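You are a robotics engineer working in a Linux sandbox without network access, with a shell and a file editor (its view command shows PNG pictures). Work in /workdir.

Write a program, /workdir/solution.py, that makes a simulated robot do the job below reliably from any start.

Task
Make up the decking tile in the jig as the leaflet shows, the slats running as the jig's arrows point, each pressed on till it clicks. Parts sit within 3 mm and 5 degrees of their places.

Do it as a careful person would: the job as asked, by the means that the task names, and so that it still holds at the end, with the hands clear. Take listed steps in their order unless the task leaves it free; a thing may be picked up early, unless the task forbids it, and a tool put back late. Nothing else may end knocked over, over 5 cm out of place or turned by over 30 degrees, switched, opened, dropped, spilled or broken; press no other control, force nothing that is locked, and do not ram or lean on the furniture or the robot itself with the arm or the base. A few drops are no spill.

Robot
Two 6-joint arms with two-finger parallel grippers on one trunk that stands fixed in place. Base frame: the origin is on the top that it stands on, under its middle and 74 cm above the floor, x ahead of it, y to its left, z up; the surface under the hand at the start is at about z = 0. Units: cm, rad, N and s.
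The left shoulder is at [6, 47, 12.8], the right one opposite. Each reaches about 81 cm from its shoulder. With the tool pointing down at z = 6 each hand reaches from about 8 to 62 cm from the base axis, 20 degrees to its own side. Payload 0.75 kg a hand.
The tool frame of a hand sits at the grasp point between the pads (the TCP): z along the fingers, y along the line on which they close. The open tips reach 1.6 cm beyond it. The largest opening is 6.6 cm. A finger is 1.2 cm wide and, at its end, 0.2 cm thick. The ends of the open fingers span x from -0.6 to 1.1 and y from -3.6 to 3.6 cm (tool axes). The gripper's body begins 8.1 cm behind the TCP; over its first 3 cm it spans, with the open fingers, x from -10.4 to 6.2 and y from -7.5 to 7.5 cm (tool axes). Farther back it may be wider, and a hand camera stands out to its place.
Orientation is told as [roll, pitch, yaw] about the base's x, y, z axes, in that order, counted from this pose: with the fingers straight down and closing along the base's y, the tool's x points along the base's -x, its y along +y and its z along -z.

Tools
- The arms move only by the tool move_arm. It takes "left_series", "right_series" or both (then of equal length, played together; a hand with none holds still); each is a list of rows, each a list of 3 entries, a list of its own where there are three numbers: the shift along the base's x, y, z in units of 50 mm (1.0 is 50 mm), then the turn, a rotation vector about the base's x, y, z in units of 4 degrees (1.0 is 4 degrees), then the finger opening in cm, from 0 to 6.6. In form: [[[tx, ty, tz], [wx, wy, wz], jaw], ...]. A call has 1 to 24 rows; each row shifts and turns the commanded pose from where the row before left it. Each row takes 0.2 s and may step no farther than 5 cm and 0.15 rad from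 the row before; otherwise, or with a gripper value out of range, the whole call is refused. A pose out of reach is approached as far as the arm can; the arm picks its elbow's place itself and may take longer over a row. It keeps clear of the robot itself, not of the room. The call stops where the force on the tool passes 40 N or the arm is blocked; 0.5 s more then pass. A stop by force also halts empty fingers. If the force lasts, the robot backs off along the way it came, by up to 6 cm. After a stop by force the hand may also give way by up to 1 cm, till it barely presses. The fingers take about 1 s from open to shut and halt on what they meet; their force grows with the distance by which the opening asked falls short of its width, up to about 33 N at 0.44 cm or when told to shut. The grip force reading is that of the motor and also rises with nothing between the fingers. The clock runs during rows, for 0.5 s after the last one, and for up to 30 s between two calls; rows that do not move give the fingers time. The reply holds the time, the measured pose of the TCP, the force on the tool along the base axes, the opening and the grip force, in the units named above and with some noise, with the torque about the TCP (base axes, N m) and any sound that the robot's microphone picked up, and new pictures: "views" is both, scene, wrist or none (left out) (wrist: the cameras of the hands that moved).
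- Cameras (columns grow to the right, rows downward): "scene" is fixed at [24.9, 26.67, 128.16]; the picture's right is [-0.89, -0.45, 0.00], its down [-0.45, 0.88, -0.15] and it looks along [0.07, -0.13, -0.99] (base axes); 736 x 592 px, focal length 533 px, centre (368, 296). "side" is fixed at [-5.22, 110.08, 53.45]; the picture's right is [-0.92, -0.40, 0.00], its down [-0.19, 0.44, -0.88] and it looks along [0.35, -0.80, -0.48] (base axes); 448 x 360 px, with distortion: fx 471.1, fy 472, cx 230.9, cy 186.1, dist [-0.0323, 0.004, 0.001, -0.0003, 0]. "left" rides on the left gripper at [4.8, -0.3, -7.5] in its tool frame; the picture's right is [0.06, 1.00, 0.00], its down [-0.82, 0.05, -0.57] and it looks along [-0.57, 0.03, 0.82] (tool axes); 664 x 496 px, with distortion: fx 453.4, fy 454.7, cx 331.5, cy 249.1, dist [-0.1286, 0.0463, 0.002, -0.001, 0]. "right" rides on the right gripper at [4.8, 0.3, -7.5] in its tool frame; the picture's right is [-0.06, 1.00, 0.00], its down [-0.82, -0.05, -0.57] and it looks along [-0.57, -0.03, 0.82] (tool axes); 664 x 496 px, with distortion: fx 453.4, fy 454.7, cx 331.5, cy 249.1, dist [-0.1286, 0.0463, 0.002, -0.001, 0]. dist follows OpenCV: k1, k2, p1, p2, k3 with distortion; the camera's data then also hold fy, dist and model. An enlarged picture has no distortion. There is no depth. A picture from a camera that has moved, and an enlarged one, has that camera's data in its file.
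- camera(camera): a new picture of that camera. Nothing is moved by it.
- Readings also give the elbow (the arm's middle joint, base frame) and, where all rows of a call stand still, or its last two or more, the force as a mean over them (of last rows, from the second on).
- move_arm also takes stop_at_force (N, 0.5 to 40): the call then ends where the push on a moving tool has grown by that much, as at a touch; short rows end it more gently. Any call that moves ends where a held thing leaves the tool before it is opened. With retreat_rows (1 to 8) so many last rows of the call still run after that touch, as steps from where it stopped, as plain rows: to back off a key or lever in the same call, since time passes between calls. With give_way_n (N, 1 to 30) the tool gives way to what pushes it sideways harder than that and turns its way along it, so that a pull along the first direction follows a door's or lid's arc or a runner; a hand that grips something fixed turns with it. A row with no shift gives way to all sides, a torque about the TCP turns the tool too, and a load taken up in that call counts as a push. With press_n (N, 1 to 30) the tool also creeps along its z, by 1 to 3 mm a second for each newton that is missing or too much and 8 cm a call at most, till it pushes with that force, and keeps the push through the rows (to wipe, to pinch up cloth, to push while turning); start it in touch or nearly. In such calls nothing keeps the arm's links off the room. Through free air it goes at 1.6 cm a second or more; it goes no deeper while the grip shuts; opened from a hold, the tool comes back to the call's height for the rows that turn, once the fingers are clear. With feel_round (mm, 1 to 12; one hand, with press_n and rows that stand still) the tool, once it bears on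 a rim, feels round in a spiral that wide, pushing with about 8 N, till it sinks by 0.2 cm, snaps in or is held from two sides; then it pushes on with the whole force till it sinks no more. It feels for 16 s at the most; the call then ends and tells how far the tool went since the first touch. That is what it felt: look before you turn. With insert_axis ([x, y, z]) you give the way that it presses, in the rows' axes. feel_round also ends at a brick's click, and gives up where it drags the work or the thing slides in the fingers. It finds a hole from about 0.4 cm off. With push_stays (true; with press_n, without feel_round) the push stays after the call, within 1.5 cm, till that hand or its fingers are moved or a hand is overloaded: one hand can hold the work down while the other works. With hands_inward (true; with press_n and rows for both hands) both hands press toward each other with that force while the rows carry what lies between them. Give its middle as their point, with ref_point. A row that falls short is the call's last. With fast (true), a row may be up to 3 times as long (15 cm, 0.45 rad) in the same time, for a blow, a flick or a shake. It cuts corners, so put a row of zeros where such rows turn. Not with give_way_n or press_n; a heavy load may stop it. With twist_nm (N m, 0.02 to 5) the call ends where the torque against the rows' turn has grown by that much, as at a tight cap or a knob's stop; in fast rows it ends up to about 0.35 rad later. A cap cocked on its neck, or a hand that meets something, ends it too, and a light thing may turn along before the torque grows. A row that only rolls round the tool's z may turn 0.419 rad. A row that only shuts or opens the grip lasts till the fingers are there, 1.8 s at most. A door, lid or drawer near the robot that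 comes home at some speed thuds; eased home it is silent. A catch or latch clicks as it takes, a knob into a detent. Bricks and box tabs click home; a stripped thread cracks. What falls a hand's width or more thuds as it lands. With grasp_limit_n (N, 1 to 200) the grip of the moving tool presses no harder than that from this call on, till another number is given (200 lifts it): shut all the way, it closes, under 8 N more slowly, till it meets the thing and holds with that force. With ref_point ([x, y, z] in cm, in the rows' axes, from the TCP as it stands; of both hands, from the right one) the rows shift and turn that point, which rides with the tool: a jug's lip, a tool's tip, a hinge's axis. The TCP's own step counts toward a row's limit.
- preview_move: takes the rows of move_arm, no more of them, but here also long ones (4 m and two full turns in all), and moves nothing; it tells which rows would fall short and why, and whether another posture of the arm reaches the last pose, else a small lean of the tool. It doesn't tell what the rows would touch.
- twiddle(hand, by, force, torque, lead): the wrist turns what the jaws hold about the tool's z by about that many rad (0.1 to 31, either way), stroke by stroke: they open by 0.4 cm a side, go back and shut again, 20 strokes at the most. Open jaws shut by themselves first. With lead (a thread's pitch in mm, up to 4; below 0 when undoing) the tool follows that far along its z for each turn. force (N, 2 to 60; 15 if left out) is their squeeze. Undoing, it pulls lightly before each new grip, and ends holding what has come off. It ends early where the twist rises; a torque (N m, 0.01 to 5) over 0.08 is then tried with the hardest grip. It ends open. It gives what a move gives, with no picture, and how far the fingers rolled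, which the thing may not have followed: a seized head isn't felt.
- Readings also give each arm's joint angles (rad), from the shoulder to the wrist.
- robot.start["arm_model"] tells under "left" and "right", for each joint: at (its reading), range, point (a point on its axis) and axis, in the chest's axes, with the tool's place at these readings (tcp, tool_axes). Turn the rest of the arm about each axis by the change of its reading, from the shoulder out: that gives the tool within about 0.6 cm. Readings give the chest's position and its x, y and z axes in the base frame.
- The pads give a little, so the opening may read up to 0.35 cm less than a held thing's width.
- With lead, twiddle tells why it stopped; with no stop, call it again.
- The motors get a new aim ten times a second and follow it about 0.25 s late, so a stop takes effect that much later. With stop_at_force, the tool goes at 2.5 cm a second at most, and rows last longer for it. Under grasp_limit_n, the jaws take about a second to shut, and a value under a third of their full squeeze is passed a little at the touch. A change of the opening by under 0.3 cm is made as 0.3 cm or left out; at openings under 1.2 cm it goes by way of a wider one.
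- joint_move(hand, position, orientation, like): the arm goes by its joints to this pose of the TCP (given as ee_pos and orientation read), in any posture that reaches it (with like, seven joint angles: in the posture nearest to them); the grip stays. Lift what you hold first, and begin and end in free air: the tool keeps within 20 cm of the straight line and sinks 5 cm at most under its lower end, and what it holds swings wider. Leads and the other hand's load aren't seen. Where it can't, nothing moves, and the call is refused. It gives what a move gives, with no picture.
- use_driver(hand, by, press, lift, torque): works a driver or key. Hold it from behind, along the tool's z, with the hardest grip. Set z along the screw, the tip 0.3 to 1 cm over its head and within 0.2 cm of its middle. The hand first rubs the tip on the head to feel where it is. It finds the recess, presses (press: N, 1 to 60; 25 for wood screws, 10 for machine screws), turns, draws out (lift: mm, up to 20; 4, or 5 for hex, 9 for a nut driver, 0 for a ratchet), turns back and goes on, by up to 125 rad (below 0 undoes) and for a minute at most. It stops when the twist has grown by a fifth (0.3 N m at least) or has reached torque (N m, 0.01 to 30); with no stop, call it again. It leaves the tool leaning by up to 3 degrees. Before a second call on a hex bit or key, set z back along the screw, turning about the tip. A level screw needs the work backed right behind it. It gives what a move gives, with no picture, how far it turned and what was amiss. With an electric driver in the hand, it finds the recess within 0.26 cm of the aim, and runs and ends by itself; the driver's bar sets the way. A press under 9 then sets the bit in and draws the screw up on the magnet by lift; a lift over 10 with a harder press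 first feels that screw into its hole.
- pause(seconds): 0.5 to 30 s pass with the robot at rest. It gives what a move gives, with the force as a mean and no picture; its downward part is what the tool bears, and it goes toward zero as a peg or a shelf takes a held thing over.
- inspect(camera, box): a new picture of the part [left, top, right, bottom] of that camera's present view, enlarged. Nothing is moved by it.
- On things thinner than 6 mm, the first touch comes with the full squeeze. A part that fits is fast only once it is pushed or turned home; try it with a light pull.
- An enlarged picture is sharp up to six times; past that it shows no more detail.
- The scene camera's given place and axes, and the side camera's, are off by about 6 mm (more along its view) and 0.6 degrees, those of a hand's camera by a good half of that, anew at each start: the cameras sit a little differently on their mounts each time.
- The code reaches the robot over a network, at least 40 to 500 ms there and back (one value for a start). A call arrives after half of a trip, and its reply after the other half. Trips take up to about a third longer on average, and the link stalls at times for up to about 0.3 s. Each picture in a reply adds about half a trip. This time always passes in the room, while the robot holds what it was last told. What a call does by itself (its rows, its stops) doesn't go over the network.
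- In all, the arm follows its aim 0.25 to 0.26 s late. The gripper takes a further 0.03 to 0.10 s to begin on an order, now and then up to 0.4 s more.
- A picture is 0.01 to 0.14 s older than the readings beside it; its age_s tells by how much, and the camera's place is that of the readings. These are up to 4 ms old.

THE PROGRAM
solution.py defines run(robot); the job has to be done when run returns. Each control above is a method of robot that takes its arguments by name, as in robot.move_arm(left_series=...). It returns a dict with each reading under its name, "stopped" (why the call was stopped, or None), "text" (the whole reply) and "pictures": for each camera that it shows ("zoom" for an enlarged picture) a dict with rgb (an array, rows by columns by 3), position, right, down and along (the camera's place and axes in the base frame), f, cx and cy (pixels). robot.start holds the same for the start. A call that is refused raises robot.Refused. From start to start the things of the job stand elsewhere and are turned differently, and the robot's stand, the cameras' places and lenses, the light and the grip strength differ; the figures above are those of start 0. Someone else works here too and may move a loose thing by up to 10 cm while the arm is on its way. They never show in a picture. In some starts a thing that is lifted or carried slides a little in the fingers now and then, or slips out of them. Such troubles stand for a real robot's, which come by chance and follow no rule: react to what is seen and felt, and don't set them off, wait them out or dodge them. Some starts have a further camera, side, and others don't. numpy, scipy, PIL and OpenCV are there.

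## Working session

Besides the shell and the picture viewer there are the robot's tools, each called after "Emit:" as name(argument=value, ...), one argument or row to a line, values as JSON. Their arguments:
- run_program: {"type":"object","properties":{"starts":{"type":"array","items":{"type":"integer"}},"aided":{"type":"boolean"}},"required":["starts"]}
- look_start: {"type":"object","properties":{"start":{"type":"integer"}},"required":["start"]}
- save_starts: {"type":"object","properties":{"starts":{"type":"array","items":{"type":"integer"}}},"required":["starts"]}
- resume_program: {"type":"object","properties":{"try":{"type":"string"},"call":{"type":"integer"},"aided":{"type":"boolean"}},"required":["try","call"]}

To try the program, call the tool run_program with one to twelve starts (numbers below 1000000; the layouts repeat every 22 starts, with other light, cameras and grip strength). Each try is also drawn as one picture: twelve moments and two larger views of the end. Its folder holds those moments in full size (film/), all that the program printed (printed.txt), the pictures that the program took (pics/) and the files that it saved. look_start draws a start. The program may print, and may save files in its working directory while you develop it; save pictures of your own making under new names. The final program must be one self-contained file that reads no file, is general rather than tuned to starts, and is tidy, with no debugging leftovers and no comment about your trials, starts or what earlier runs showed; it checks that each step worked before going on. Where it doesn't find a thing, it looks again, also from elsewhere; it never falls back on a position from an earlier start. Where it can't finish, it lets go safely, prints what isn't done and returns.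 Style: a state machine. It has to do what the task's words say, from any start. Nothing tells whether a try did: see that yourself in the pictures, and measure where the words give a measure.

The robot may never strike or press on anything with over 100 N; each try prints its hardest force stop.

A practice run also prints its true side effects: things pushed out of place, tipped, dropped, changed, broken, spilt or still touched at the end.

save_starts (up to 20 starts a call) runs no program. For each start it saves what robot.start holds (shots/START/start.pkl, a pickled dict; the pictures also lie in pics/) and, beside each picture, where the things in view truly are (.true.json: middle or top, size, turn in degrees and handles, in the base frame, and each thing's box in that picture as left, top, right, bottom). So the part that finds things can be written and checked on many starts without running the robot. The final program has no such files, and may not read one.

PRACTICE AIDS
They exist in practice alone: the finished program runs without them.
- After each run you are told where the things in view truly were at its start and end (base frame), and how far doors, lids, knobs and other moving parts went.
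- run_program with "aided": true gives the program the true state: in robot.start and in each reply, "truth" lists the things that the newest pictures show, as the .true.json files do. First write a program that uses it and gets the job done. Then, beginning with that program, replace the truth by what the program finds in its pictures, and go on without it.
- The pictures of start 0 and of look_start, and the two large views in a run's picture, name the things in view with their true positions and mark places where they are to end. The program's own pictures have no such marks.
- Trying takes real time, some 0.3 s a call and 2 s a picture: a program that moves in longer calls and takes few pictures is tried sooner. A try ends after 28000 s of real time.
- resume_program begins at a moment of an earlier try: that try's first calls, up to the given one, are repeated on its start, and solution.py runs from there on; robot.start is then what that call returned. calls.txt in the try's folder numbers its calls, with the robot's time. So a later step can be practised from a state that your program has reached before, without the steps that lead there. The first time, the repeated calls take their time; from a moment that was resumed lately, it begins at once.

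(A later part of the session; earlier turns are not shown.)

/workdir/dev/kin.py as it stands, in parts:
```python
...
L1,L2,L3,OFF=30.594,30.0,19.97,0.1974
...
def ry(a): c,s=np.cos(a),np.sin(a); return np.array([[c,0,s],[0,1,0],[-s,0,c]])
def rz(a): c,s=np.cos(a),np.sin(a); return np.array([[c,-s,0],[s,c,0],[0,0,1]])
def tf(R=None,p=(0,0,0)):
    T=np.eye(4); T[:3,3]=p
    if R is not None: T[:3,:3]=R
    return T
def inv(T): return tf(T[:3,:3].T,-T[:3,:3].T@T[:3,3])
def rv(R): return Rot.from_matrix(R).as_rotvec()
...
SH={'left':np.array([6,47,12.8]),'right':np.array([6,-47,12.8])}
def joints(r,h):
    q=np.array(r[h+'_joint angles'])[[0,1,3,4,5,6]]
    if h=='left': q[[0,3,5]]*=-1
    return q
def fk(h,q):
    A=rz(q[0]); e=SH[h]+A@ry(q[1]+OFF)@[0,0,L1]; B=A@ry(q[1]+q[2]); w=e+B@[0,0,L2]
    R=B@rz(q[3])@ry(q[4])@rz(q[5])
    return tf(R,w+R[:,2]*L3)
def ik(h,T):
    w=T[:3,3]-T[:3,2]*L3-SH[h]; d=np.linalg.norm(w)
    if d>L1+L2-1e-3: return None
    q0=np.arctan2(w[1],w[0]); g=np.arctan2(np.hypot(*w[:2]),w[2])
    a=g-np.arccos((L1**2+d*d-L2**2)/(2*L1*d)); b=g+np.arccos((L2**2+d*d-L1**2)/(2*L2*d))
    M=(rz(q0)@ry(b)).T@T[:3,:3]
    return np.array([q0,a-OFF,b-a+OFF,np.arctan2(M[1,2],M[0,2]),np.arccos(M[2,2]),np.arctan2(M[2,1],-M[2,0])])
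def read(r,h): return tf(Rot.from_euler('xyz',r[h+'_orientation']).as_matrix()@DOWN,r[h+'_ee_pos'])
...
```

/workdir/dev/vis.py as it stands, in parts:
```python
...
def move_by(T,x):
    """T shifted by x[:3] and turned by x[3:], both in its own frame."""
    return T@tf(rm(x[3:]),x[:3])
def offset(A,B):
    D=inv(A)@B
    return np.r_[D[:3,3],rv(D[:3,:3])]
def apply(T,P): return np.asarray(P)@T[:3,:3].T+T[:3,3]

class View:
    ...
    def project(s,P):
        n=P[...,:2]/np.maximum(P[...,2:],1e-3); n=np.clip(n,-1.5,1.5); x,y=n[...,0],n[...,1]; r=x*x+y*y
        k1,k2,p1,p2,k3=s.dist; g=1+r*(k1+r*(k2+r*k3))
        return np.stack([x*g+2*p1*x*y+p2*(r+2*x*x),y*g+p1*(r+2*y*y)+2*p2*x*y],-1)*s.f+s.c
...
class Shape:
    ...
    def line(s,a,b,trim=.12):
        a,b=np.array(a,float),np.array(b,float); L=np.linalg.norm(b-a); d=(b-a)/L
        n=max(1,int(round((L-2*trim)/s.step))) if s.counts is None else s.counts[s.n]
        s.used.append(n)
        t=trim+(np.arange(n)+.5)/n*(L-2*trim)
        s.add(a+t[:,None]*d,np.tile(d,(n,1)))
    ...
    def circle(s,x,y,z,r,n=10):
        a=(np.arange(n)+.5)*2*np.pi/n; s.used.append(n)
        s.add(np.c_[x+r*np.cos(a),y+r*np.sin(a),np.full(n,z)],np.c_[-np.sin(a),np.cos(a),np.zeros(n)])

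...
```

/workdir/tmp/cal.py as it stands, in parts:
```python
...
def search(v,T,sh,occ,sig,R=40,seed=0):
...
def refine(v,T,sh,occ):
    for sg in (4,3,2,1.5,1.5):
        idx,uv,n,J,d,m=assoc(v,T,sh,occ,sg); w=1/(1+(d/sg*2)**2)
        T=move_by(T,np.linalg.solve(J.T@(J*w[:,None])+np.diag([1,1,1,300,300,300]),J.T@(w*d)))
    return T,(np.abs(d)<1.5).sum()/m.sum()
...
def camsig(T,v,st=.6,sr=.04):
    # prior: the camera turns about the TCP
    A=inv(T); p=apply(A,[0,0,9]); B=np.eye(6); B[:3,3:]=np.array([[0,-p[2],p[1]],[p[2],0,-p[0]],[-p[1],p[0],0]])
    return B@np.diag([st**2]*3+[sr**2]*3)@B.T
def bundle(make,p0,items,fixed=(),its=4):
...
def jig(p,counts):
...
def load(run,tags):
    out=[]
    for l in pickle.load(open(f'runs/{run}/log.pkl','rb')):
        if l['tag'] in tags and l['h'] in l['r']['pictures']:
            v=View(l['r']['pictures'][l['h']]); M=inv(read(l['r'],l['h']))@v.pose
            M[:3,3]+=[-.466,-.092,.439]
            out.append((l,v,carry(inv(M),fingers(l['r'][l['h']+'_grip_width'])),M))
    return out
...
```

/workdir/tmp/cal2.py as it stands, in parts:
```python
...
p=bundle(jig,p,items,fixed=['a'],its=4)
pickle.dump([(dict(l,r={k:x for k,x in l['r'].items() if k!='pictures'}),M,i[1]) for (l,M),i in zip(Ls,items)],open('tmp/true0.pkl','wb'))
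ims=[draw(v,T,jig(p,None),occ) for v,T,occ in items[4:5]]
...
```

View /workdir/tmp/a.png

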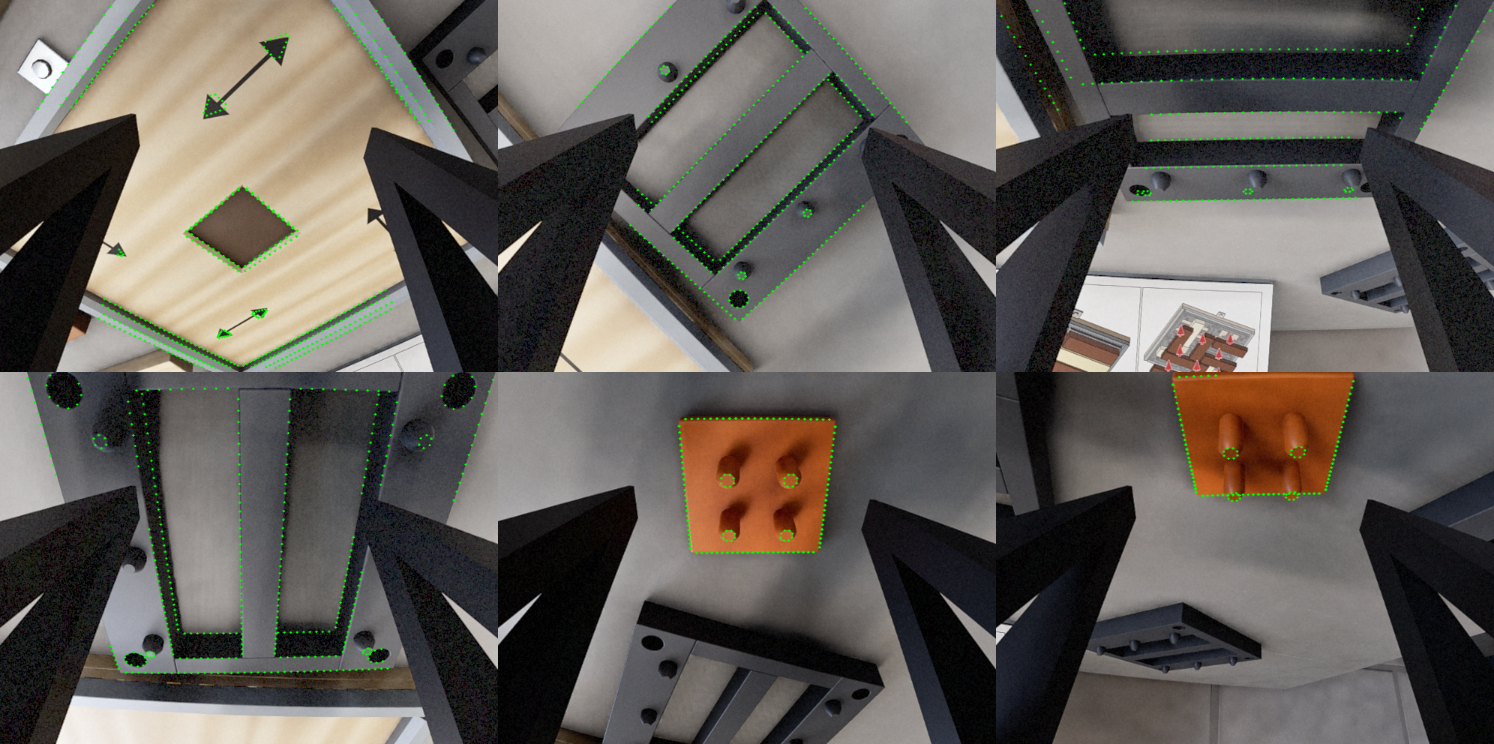

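```bash
cd /workdir
cat > tmp/an1.py <<'E'
import sys; sys.path.insert(0,'dev')
from vis import *
import pickle
np.set_printoptions(precision=1,suppress=True,linewidth=200)
D=pickle.load(open('tmp/true0.pkl','rb'))
for l,M,T in D[:40]:
    tool=tf(None,(38,10,1.2))@inv(T)@inv(M); R=read(l['r'],'left')
    q=joints(l['r'],'left'); qt=ik('left',tool); qc=ik('left',l['cmd'])
    print(np.round(q*10), 'r-c',(q-qc)*1e3,'dp',(tool[:3,3]-R[:3,3])*10,'dr',np.degrees(rv(tool[:3,:3]@R[:3,:3].T)),'t-r',(qt-q)*1e3)
E
python3 tmp/an1.py
```

```text
[-9.  4.  8.  0. 19. -9.] r-c [ 3.4  7.  16.3  3.  -8.8 10.4] dp [ 1.5 -2.9 -1.6] dr [ 0.  -1.7 -1.6] t-r [-12.2  -8.4  16.6  25.7 -27.9  22. ]
[-10.   4.  13.   0.  15. -10.] r-c [ 2.3 33.5  0.7  3.  -1.7  5.3] dp [ 1.5 -4.2 -1.7] dr [ 0.1 -1.7 -2.1] t-r [-14.7   2.4   0.4  28.3 -20.   21. ]
[-8.  3. 13. -0. 15.  8.] r-c [-3.5 29.8  5.2 -2.  -2.6  1.7] dp [ 5.3  1.1 -1.9] dr [ 0.5 -2.2 -2.2] t-r [ -4.1  -7.4  16.   33.9 -31.7  29. ]
[ -9.   7.   7.  -0.  18. -25.] r-c [  4.    0.2  29.2  -0.  -10.    9.8] dp [ 5.3 -6.8 -2. ] dr [-0.4 -1.6 -1.7] t-r [ -5.8  27.9 -45.   19.   -4.   25.4]
[-9.  1. 18. -0. 12. -1.] r-c [-0.5 30.  -5.3 -0.   6.7 -4.9] dp [ 2.3 -0.9 -2.1] dr [ 0.3 -1.9 -2.6] t-r [-12.1  -4.9  12.4  31.7 -28.4  20.4]
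[-8.  6. 12. -0. 14. -8.] r-c [  0.1   1.2  26.8  -0.  -13.6   8.1] dp [ 1.4 -3.7 -2.6] dr [ 0.4 -1.8 -2.5] t-r [-15.2   2.    4.7  30.3 -24.7  22.8]
[-8.  4. 15.  0. 12.  8.] r-c [ 2.8 32.4 -1.3  2.   2.3 -0. ] dp [ 4.8 -0.2 -2.7] dr [ 0.2 -2.1 -2.6] t-r [ -6.1  -2.2  14.1  31.6 -36.   25.9]
[-9.  2. 19. -0. 11. -9.] r-c [ 3.5 28.6 -7.3 -0.   9.2  8.5] dp [ 2.  -4.  -2.3] dr [ 0.2 -1.3 -2.8] t-r [-13.9   7.8  -2.5  24.5 -17.5  22.6]
[-6.  5. 13.  0. 13. -6.] r-c [ 2.3  4.  21.3  2.  -7.8 -2.7] dp [ 1.9 -2.6 -2.3] dr [ 0.6 -2.  -2.7] t-r [-14.8  -4.3  14.6  30.8 -34.   22.3]
[-8. 11.  4. -0. 17.  8.] r-c [  1.5   2.8  30.2  -0.  -12.6   0.7] dp [ 3.5 -0.6 -1.8] dr [ 0.7 -2.4 -1.8] t-r [ -9.3 -24.9  52.6  39.7 -50.   23.7]
[-11.   6.  12.   0.  13.   5.] r-c [ -3.2  44.5 -17.1   2.   11.    2. ] dp [ 1.6 -2.8 -5.1] dr [-1.5 -2.2 -2.5] t-r [ -8.7 -15.4  44.   24.3 -70.7  25.8]
[-11.   4.  17.   6.   9. -14.] r-c [-2.1  4.4  5.6 -3.4 -1.6  2.6] dp [ 0.  -7.3  0.7] dr [ 0.3  1.7 -3.4] t-r [  8.3   6.8 -26.2 -54.1  -6.  101.1]
[-7.  8. 10. -3. 17. -7.] r-c [  1.    2.7  24.    5.  -15.8   4.4] dp [ 1.5  0.7 -4.2] dr [-3.9 -1.8 -1.7] t-r [  8.7 -44.3  86.3 -11.7 -93.3  75.4]
[-9.  5. 13. -0. 14. -9.] r-c [ 1.1 35.6 -6.1 -3.  -0.1  5.1] dp [ 1.6 -4.1 -2.4] dr [ 0.3 -1.7 -2.4] t-r [-14.3   4.2   2.3  28.3 -21.   19.8]
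[-9.  5. 14. -0. 14. -9.] r-c [ 1.5 34.3 -2.2 -3.  -0.7  5.5] dp [ 1.6 -4.1 -2.2] dr [ 0.3 -1.7 -2.5] t-r [-14.4   4.    0.4  29.1 -20.   20.3]
[-9.  5. 14. -0. 14. -9.] r-c [ 0.1 23.  10.6 -3.  -0.3  4.1] dp [ 1.8 -4.2 -2.3] dr [ 0.3 -1.7 -2.4] t-r [-14.6   4.1  -0.8  29.8 -20.3  20.4]
[-9.  5. 14. -0. 13. -9.] r-c [ 4.2 27.2 -5.  -2.   7.2  7.2] dp [ 1.4 -4.  -2.3] dr [ 0.3 -1.7 -2.5] t-r [-15.7   3.7  -1.2  28.3 -18.1  19.2]
[-9.  5. 13. -0. 13. -9.] r-c [ 1.   7.  11.4 -2.  -0.9  6. ] dp [ 1.5 -4.4 -2.1] dr [ 0.3 -1.6 -2.4] t-r [-14.2   5.5  -2.8  26.4 -17.2  22.2]
[-8.  4. 14. -0. 14. -8.] r-c [-1.2 35.7 -2.  -2.  -2.2 -1.2] dp [ 1.7 -3.7 -2.4] dr [ 0.5 -1.8 -2.3] t-r [-14.6   3.4   1.8  30.7 -20.6  17.3]
[-8.  4. 14. -0. 14. -8.] r-c [-2.6 32.3  6.1 -2.  -3.  -0.6] dp [ 1.6 -3.7 -2.4] dr [ 0.6 -1.8 -2.3] t-r [-16.    2.4   2.3  33.  -20.3  15.9]
[-8.  4. 14. -0. 14. -8.] r-c [-1.4 33.3  0.8 -2.  -0.7  1.6] dp [ 1.6 -3.7 -2.4] dr [ 0.5 -1.8 -2.4] t-r [-15.3   2.6   2.1  30.8 -23.4  16.7]
[-8.  4. 14. -0. 14. -8.] r-c [ 0.8 14.2 14.  -2.   0.3  3.8] dp [ 1.6 -3.6 -2.6] dr [ 0.5 -1.8 -2.4] t-r [-16.    3.    5.2  29.5 -23.9  19.6]
[-8.  4. 14. -0. 13. -8.] r-c [ 0.5 33.3 -0.3 -2.   5.5  4.5] dp [ 1.9 -4.  -2.4] dr [ 0.5 -1.7 -2.4] t-r [-15.5   4.2  -1.   31.1 -19.3  17. ]
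[ -9.   4.  13.  -0.  14. -17.] r-c [  1.2  30.   23.3  -0.  -10.9   4.6] dp [-0.1 -5.2  4.9] dr [-2.  -1.3 -2.1] t-r [ -5.9 -21.   12.7  -1.3 -34.7  31.6]
[ -9.   4.  13.   0.  14. -17.] r-c [ 1.5 25.3 14.4  2.  -3.2  4.8] dp [ 2.8 -6.3 -1.7] dr [-0.1 -1.5 -2.3] t-r [-13.1  11.5 -12.3  21.2 -16.   23.4]
[ -9.   4.  13.   0.  14. -17.] r-c [-4.7 31.   0.1  2.   5.4 -1.3] dp [ 0.  -2.6  4.1] dr [-2.3 -1.4 -2.2] t-r [ -1.6 -30.6  32.6  -4.2 -49.9  37.4]
[ -9.   4.  13.   0.  14. -17.] r-c [-4.1 34.1  0.9  2.  -1.6 -2.7] dp [ 2.9 -6.1 -2. ] dr [-0.1 -1.5 -2.4] t-r [-12.   11.3 -10.8  22.3 -16.2  23.6]
[ -9.   4.  13.   0.  15. -17.] r-c [-4.4 16.4 11.5  2.  -3.5 -3. ] dp [ 2.8 -5.8 -1.8] dr [-0.1 -1.6 -2.3] t-r [-11.8   9.2  -8.7  21.7 -18.4  24.3]
[-9.  5. 12.  0. 15. -1.] r-c [-0.2  4.6 16.6  2.  -0.8 -4.6] dp [ 2.4 -1.6 -2. ] dr [ 0.3 -2.  -2.2] t-r [ -9.9  -2.   10.6  31.1 -24.8  21.5]
[-9.  5. 12.  0. 15. -1.] r-c [ 0.8  6.1 16.   2.  -1.7 -3.6] dp [ 2.3 -1.6 -1.8] dr [ 0.3 -2.  -2.2] t-r [-10.8  -3.6  12.1  31.4 -26.6  22.8]
[-9.  5. 12.  0. 15. -1.] r-c [ 2.2  4.3 20.2  2.  -4.1 -2.2] dp [ 2.5 -1.6 -2. ] dr [ 0.3 -2.  -2.2] t-r [-11.   -5.1  13.7  31.6 -26.7  22.2]
[-9.  5. 12.  0. 15. -1.] r-c [-2.6 11.   3.4  2.   5.  -4. ] dp [ 2.3 -1.5 -1.9] dr [ 0.3 -2.  -2.2] t-r [ -9.8  -4.4  12.2  30.  -26.1  22.5]
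[-9.  5. 12.  0. 14. -1.] r-c [-0.3 11.1  1.7  2.   2.5  1.3] dp [ 2.7 -1.6 -1.9] dr [ 0.3 -2.  -2.3] t-r [-10.4  -3.   10.8  30.8 -26.3  24. ]
[ -9.   3.  16.  -0.  13. -17.] r-c [ 0.1 28.6  1.7 -0.   7.1  7.5] dp [ 2.6 -6.3 -2. ] dr [-0.1 -1.5 -2.6] t-r [-14.2  11.1 -11.4  24.3 -16.9  22.1]
[ -9.   3.  16.  -0.  13. -17.] r-c [-4.9 27.2  1.9 -0.   6.2  2.5] dp [ 2.6 -6.1 -2. ] dr [-0.1 -1.5 -2.6] t-r [-13.7  10.1  -7.5  24.2 -20.8  24. ]
[ -9.   2.  16.   0.  13. -17.] r-c [ 0.6 28.8 -1.8  2.   8.3  8. ] dp [ 2.9 -6.2 -2.1] dr [-0.1 -1.5 -2.6] t-r [-14.4  10.1  -7.9  22.1 -19.4  23.1]
[ -9.   2.  16.   0.  13. -17.] r-c [-5.2  8.7 12.9  2.  -0.1  0.2] dp [ 2.6 -5.8 -1.9] dr [-0.2 -1.6 -2.6] t-r [-14.    6.6  -4.3  21.9 -23.4  23.8]
[-10.   2.  16.   0.  13. -18.] r-c [-1.9 23.4 12.9  2.   0.1  6.5] dp [ 2.8 -6.4 -1.9] dr [-0.2 -1.5 -2.5] t-r [-13.3  11.9 -11.3  21.6 -17.6  24.8]
[-8.  4. 14.  0. 14. -0.] r-c [ 0.7  6.  16.1  2.  -2.6 -0.7] dp [ 2.6 -1.1 -2.2] dr [ 0.5 -2.  -2.4] t-r [-11.9  -5.   12.7  32.3 -29.2  21. ]
[-8.  4. 14.  0. 14. -0.] r-c [ 2.3  6.2 12.9  2.  -0.7  0.9] dp [ 2.6 -1.1 -2.3] dr [ 0.5 -2.  -2.3] t-r [-11.9  -4.7  13.2  32.4 -28.9  20.8]
```

```bash
cd /workdir; cat > tmp/an2.py <<'E'
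import sys; sys.path.insert(0,'dev')
from vis import *
import pickle
from scipy.optimize import least_squares
np.set_printoptions(precision=2,suppress=True,linewidth=200)
D=pickle.load(open('tmp/true0.pkl','rb'))
def grav(q):
    T=fk('left',q); w=T[:3,3]-T[:3,2]*L3; c=w+T[:3,2]*9; u=np.array([np.cos(q[0]),np.sin(q[0]),0]); e=SH['left']+rz(q[0])@ry(q[1]+OFF)@[0,0,L1]
    return np.array([((w-SH['left'])@u*.6+(e-SH['left'])@u*.7+(c-SH['left'])@u*.9)/100,((w-e)@u*.6+(c-e)@u*.9)/50,(c-w)@u/10])
def res(x,flex=True):
    out=[]
    for l,M,T in D:
        q=ik('left',read(l['r'],'left')); dq=x[:6].copy()
        dq[[1,2,4]]+=x[16:19]*grav(q)*flex
        cam=fk('left',q+dq)@move_by(np.eye(4),x[6:12])@M
        J=tf(rz(x[15]),np.array([38,10,1.2])+x[12:15])
        out.append(offset(cam@inv(M),J@inv(T)@inv(M))*[10,10,10,200,200,200])
    return np.array(out)
for flex in (False,True):
    s=least_squares(lambda x:np.r_[res(x,flex).ravel(),x*np.r_[[3]*6,[.1]*3,[3]*3,[.1]*3,3,3,3,3]],np.zeros(19),loss='cauchy',f_scale=.5)
    r=res(s.x,flex); print('dq',s.x[:6]*1e3,'mount',s.x[6:9],s.x[9:12]*1e3,'jig',s.x[12:15],s.x[15]*1e3,'flex',s.x[16:]*1e3); print(np.median(abs(r),0))
print([(i,np.round(r[i],1).tolist()) for i in range(len(r)) if abs(r[i]).max()>1.2])
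# friction model
log=pickle.load(open('runs/006_start0/log.pkl','rb')); log=[l for l in log if l['h']=='left']
rows=[]
for a,b in zip(log,log[1:]):
    qc=ik('left',b['cmd']); q=ik('left',read(b['r'],'left')); qp=ik('left',read(a['r'],'left'))
    T=fk('left',q); J=np.array([np.r_[(fk('left',q+d*1e-5)[:3,3]-T[:3,3])/100,rv(fk('left',q+d*1e-5)[:3,:3]@T[:3,:3].T)]/1e-5 for d in np.eye(6)])
    tau=J@np.r_[b['r'].get('left_mean force',b['r']['left_wrist_force']),b['r']['left_ft_torque']]
    rows.append(np.r_[q-qc,q-qp,tau,grav(q)])
rows=np.array(rows)
from PIL import Image
im=np.full((600,1500,3),255,'u1')
for j in range(6):
    for r in rows:
        x=np.tanh(r[6+j]/.03); cv2.circle(im,(int(125+250*j+100*x),int(200-r[j]*1e3*(4 if j in (1,2) else 8))),2,(0,0,255),-1)
        cv2.circle(im,(int(125+250*j+r[j]*1e3*(2.5 if j in (1,2) else 7)),int(470-r[12+j]*(20 if j<3 else 100))),2,(255,0,0),-1)
    A=np.c_[np.ones(len(rows)),rows[:,12+j]]
    if j in (1,2,4): A=np.c_[A,rows[:,18+[0,0,1,0,2][j]]]
    c=np.linalg.lstsq(A,rows[:,j]*1e3,rcond=None)[0]; print(j,c,np.std(A@c-rows[:,j]*1e3),np.std(rows[:,j]*1e3))
cv2.line(im,(0,200),(1500,200),(0,0,0)); cv2.line(im,(0,470),(1500,470),(0,0,0)); cv2.imwrite('tmp/a.png',im)
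E
python3 tmp/an2.py
```

```text
dq [ -6.09   1.56  -0.66  27.06 -22.73  13.95] mount [ 0.34 -0.05 -0.08] [-4.75  3.87 13.95] jig [-0.02  0.14  0.23] 1.9177045701285012 flex [0. 0. 0.]
[0.1  0.14 0.17 0.14 0.12 0.13]
dq [ -6.14   3.55   4.31  27.08 -22.17  13.9 ] mount [ 0.34 -0.05  0.01] [-4.72  3.91 13.9 ] jig [0.   0.11 0.13] 1.9753563402821355 flex [-0.67 -7.78  9.29]
[0.1  0.15 0.16 0.13 0.12 0.13]
[(0, [-0.0, 1.3, -0.5, 0.6, 0.1, -0.0]), (8, [0.1, 0.2, 0.1, 0.5, -1.3, 0.4]), (10, [-2.0, -2.0, 2.8, -0.3, -4.6, -0.2]), (11, [-2.1, -0.1, -1.5, 2.2, 9.8, 0.1]), (12, [-0.1, 3.8, 0.2, 12.2, -0.2, 4.7]), (23, [1.1, 3.0, -7.1, 4.1, 5.4, -0.7]), (25, [-0.7, 4.7, -6.2, 5.2, 5.9, -0.4]), (52, [-1.2, -0.2, -2.9, -3.1, 9.2, -5.5]), (66, [0.8, 1.7, -2.7, 0.8, 1.8, 0.9]), (68, [0.5, 1.3, -2.7, 0.7, 1.8, 0.7]), (83, [8.9, 1.6, -3.1, 0.5, -11.2, 2.4]), (84, [8.7, 4.2, -1.0, 4.8, -13.1, 8.5]), (85, [8.5, 2.6, -2.3, 1.5, -11.6, 3.3]), (87, [7.5, -3.1, -3.8, -6.9, -7.4, 2.0])]
0 [-0.33  6.08] 2.3141524831201297 2.4455245621597164
1 [14.07 -0.18  2.35] 11.945314386812745 11.948044160263679
2 [-0.14  2.97 12.  ] 4.659890657101295 8.676340163773606
3 [0.17 3.57] 2.4891997781370767 2.503066503766966
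4 [-1.63 -1.56 16.91] 4.624713920453314 5.506523823254525
5 [ 1.36 56.51] 3.514399518287617 3.7723571430226546
```

View /workdir/tmp/a.png

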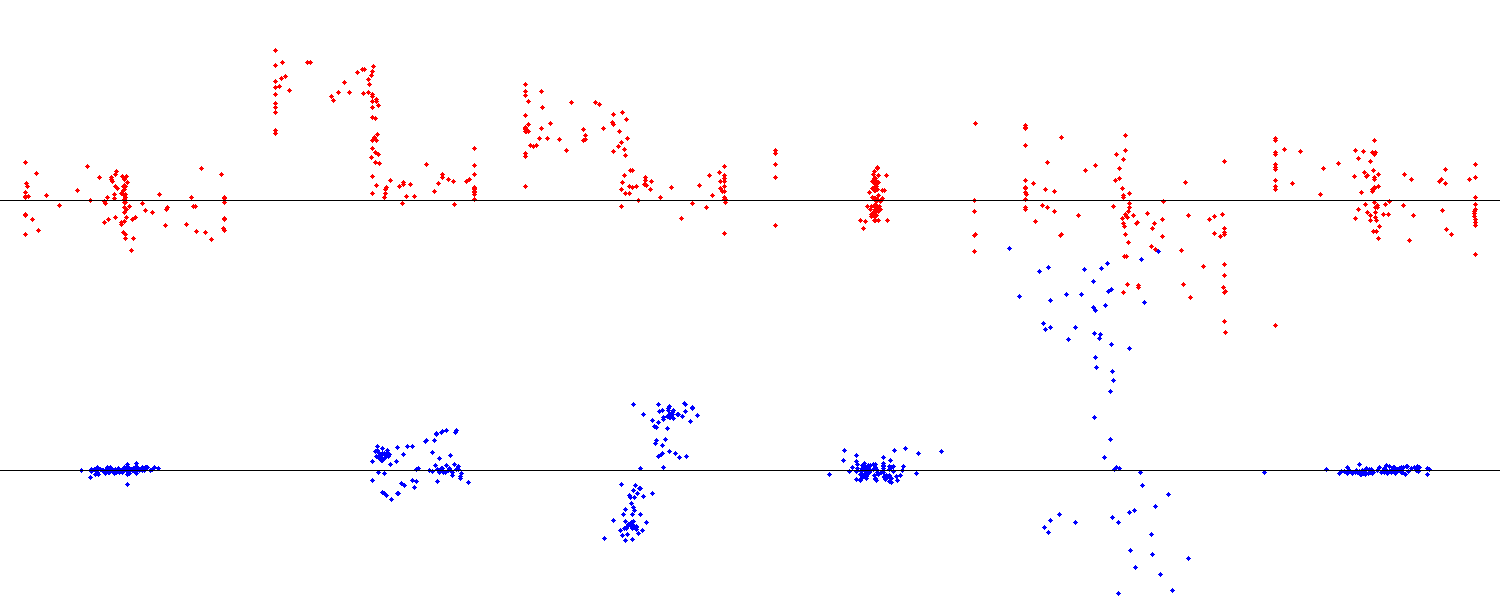

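```bash
cd /workdir
cat > tmp/col.py <<'E'
import sys; sys.path.insert(0,'dev')
from vis import *
import pickle,json,glob
np.set_printoptions(precision=2,suppress=True,linewidth=200)
im=np.full((700,1500,3),255,'u1'); cols={'dark slat':(0,0,160),'pale slat':(0,200,200),'corner joiner':(0,120,255),'tile mat':(0,0,0),'table':(200,200,200),'floor':(0,180,0)}
for k in list(range(20))+list(range(22,42)):
    s=pickle.load(open(f'shots/{k}/start.pkl','rb'))
    for cam in ('scene','left','right'):
        v=View(s['pictures'][cam]); L=np.log(cv2.blur(v.rgb.astype('f4'),(3,3))+6)
        F=np.dstack([L[...,0]-L[...,1],L[...,1]-L[...,2],L.mean(2)])
        th=json.load(open(f'shots/{k}/pics/000_{cam}.true.json'))['things']
        m=(abs(F[...,0]-.03)<.12)&(abs(F[...,1]-.02)<.12)&(F[...,2]>4.2)&(F[...,2]<5.3)
        ref=np.median(F[m],0)
        def put(name,f):
            f=f-ref; cv2.circle(im,(int(150+f[0]*500),int(550-f[1]*500)),2,cols[name],-1); cv2.circle(im,(int(900+(f[0]+f[1])*300),int(250-f[2]*250)),2,cols[name],-1)
        for t in th:
            T=inv(v.pose)@tf(rz(np.radians(t['yaw'])),t['centre'])
            P={'dark slat':[(x,y,.9) for x in (-4,-2,0,2,4) for y in (-.5,.5)],'corner joiner':[(x,y,-.5) for x in (-1,0,1) for y in (-1,0,1)],'tile mat':[(x,y,.3) for x in (-4.9,4.9) for y in (-4,-2,0,2,4)]}[t['name'].replace('pale','dark')]
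            u=v.project(apply(T,P)).astype(int)
            if (u<0).any() or (u>=[v.w,v.h]).any(): continue
            f=F[u[:,1],u[:,0]]
            if f.std(0)[2]<.2 and (t['name']=='tile mat' or (f[:,0]+f[:,1]).min()>.12): put(t['name'],np.median(f,0))
        if cam=='scene':
            jy=0 if k%22 in (11,16,17) else 10
            for nm,P in (('table',[(x,y,0) for x in (10,30,50,70) for y in (-55,-20,20,60)]),('floor',[(38+x,jy+y,1.4) for x in (-9,-4,4,9) for y in (-4,4)])):
                for u in v.project(apply(inv(v.pose),P)).astype(int):
                    if (u>=0).all() and (u<[v.w,v.h]).all() and F[u[1],u[0],2]>4.2 and (nm=='floor' or abs(F[u[1],u[0],:2]-ref[:2]).sum()<.2): put(nm,F[u[1],u[0]])
        if k<8: print(k,cam,ref)
for i in range(11):
    cv2.line(im,(150+50*i,0),(150+50*i,700),(230,230,230)); cv2.line(im,(0,550-50*i),(750,550-50*i),(230,230,230)); cv2.line(im,(900+60*i,0),(900+60*i,700),(230,230,230)); cv2.line(im,(800,50*i),(1500,50*i),(230,230,230))
cv2.imwrite('tmp/a.png',im)
E
python3 tmp/col.py | paste - - -
```

```text
0 scene [0.08 0.03 4.88]	0 left [0.04 0.02 4.76]	0 right [0.05 0.04 4.97]
1 scene [0.06 0.   4.82]	1 left [ 0.02 -0.    4.7 ]	1 right [0.03 0.01 5.01]
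2 scene [0.06 0.02 5.  ]	2 left [0.14 0.06 5.06]	2 right [0.03 0.01 5.15]
3 scene [0.07 0.04 5.07]	3 left [-0.01  0.02  4.98]	3 right [-0.04 -0.02  5.1 ]
4 scene [ 0.02 -0.05  4.95]	4 left [-0.02 -0.06  4.78]	4 right [ 0.03 -0.01  4.93]
5 scene [0.03 0.02 4.86]	5 left [0.01 0.03 4.7 ]	5 right [0.03 0.05 4.89]
6 scene [0.06 0.02 4.96]	6 left [0.1  0.04 4.84]	6 right [0.06 0.01 4.9 ]
7 scene [-0.01 -0.01  4.89]	7 left [-0.01  0.03  4.82]	7 right [-0.02 -0.01  4.95]
```

View /workdir/tmp/a.png

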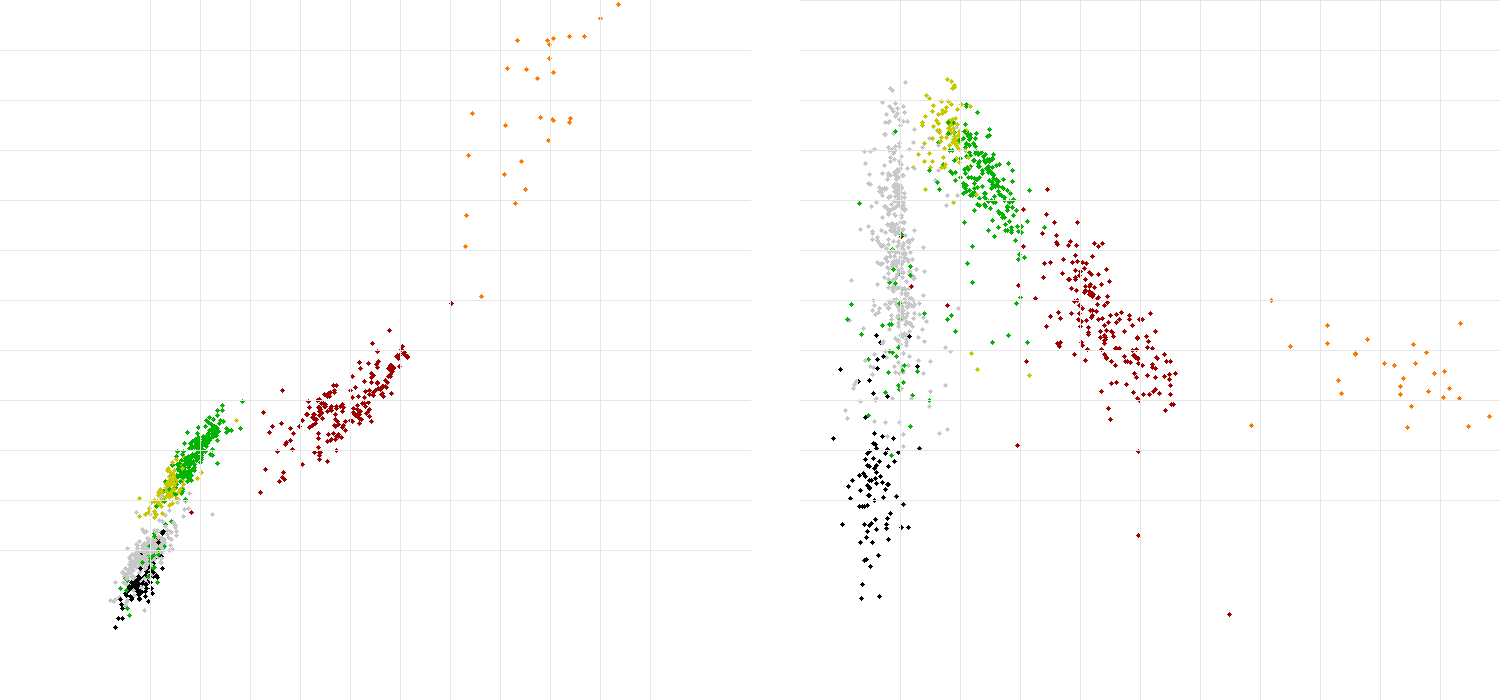

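```bash
cd /workdir; cat > tmp/leaf.py <<'E'
import sys; sys.path.insert(0,'tmp')
from cal import *
C={8:[(209,30),(475,43),(453,197),(231,197)],17:[(230,121),(464,109),(457,249),(248,262)],12:[(294,37),(513,79),(481,214),(286,175)],18:[(209,74),(467,28),(466,179),(252,218)],19:[(232,43),(494,45),(475,200),(254,199)],
0:[(111,295),(227,120),(305,198),(215,343)],1:[(400,534),(130,488),(198,396),(406,430)],5:[(468,53),(557,258),(461,310),(390,134)],6:[(524,126),(573,349),(464,363),(429,185)],16:[(486,68),(597,301),(481,335),(395,150)],4:[(574,347),(401,489),(350,422),(500,307)]}
for k,c in C.items():
    v=View(pickle.load(open(f'shots/{k}/start.pkl','rb'))['pictures']['scene'])
    def res(x):
        T=tf(rz(x[2])@ry(-x[3]),(x[0],x[1],.2)); W,H=x[4:]
        return (v.project(apply(inv(v.pose)@T,[(H,W/2,0),(H,-W/2,0),(0,-W/2,0),(0,W/2,0)]))-c).ravel()
    s=least_squares(res,[60,10,0,.8,40,25]); print(k,s.x[:2],np.degrees(s.x[2:4]),s.x[4:],abs(s.fun).max().round(1))
# arrows
p=dict(a=12.6,b=13.0,c=13.79,h1=.56,h2=.98,pt=2.77,pi=2.58,pc=.25,pd=.25,ac=7.35,al=2.95,ah=1.2,aw=.8)
sh=jig(p,None); items=[]
for l,v,occ,M in load('005_start0',['jig'])[:11]:
    T=inv(v.pose)@tf(None,(38,10,1.2))
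    T=search(v,T,sh,occ,camsig(T,v)); T,q=refine(v,T,sh,occ); print(round(q,2),end=' '); items.append([v,T,occ])
p=bundle(jig,p,items,fixed=['a'],its=4)
E
python3 tmp/leaf.py
```

```text
8 [59.786 12.108] [ 1.472 56.818] [42.468 30.574] 3.5
17 [58.683  7.992] [-3.636 59.498] [42.041 29.983] 0.9
12 [59.652 10.598] [-0.094 58.481] [42.159 29.966] 0.5
18 [59.128 -6.959] [ 0.29  58.917] [42.628 29.999] 0.5
19 [46.536  8.925] [-11.163  58.93 ] [41.991 29.941] 0.7
0 [60.114 15.203] [-3.181 59.854] [41.739 30.035] 0.1
1 [57.459  2.401] [12.376 60.187] [41.895 30.837] 0.7
5 [61.539 16.34 ] [ 2.286 59.832] [42.147 29.592] 0.2
6 [58.89  8.44] [-2.147 60.371] [41.56  30.084] 0.3
16 [61.54   4.382] [-0.48  59.681] [42.369 30.194] 1.1
4 [62.17  9.94] [-1.372 57.509] [42.002 28.4  ] 1.6
0.84 0.84 0.88 0.86 0.91 0.89 0.76 0.79 0.94 0.94 0.96 0 0.14740733278901022 {'a': 12.6, 'b': 12.997, 'c': 13.78, 'h1': 0.566, 'h2': 0.982, 'pt': 2.729, 'pi': 2.584, 'pc': 0.283, 'pd': 0.283, 'ac': 7.234, 'al': 2.989, 'ah': 1.181, 'aw': 0.784}
1 0.13522839312580665 {'a': 12.6, 'b': 12.998, 'c': 13.78, 'h1': 0.566, 'h2': 0.981, 'pt': 2.734, 'pi': 2.583, 'pc': 0.285, 'pd': 0.285, 'ac': 7.228, 'al': 2.987, 'ah': 1.178, 'aw': 0.788}
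2 0.12348771436716403 {'a': 12.6, 'b': 12.999, 'c': 13.78, 'h1': 0.566, 'h2': 0.98, 'pt': 2.748, 'pi': 2.583, 'pc': 0.273, 'pd': 0.273, 'ac': 7.228, 'al': 2.986, 'ah': 1.178, 'aw': 0.789}
3 0.12131155924255677 {'a': 12.6, 'b': 12.999, 'c': 13.78, 'h1': 0.566, 'h2': 0.98, 'pt': 2.753, 'pi': 2.583, 'pc': 0.271, 'pd': 0.271, 'ac': 7.227, 'al': 2.986, 'ah': 1.177, 'aw': 0.789}
```

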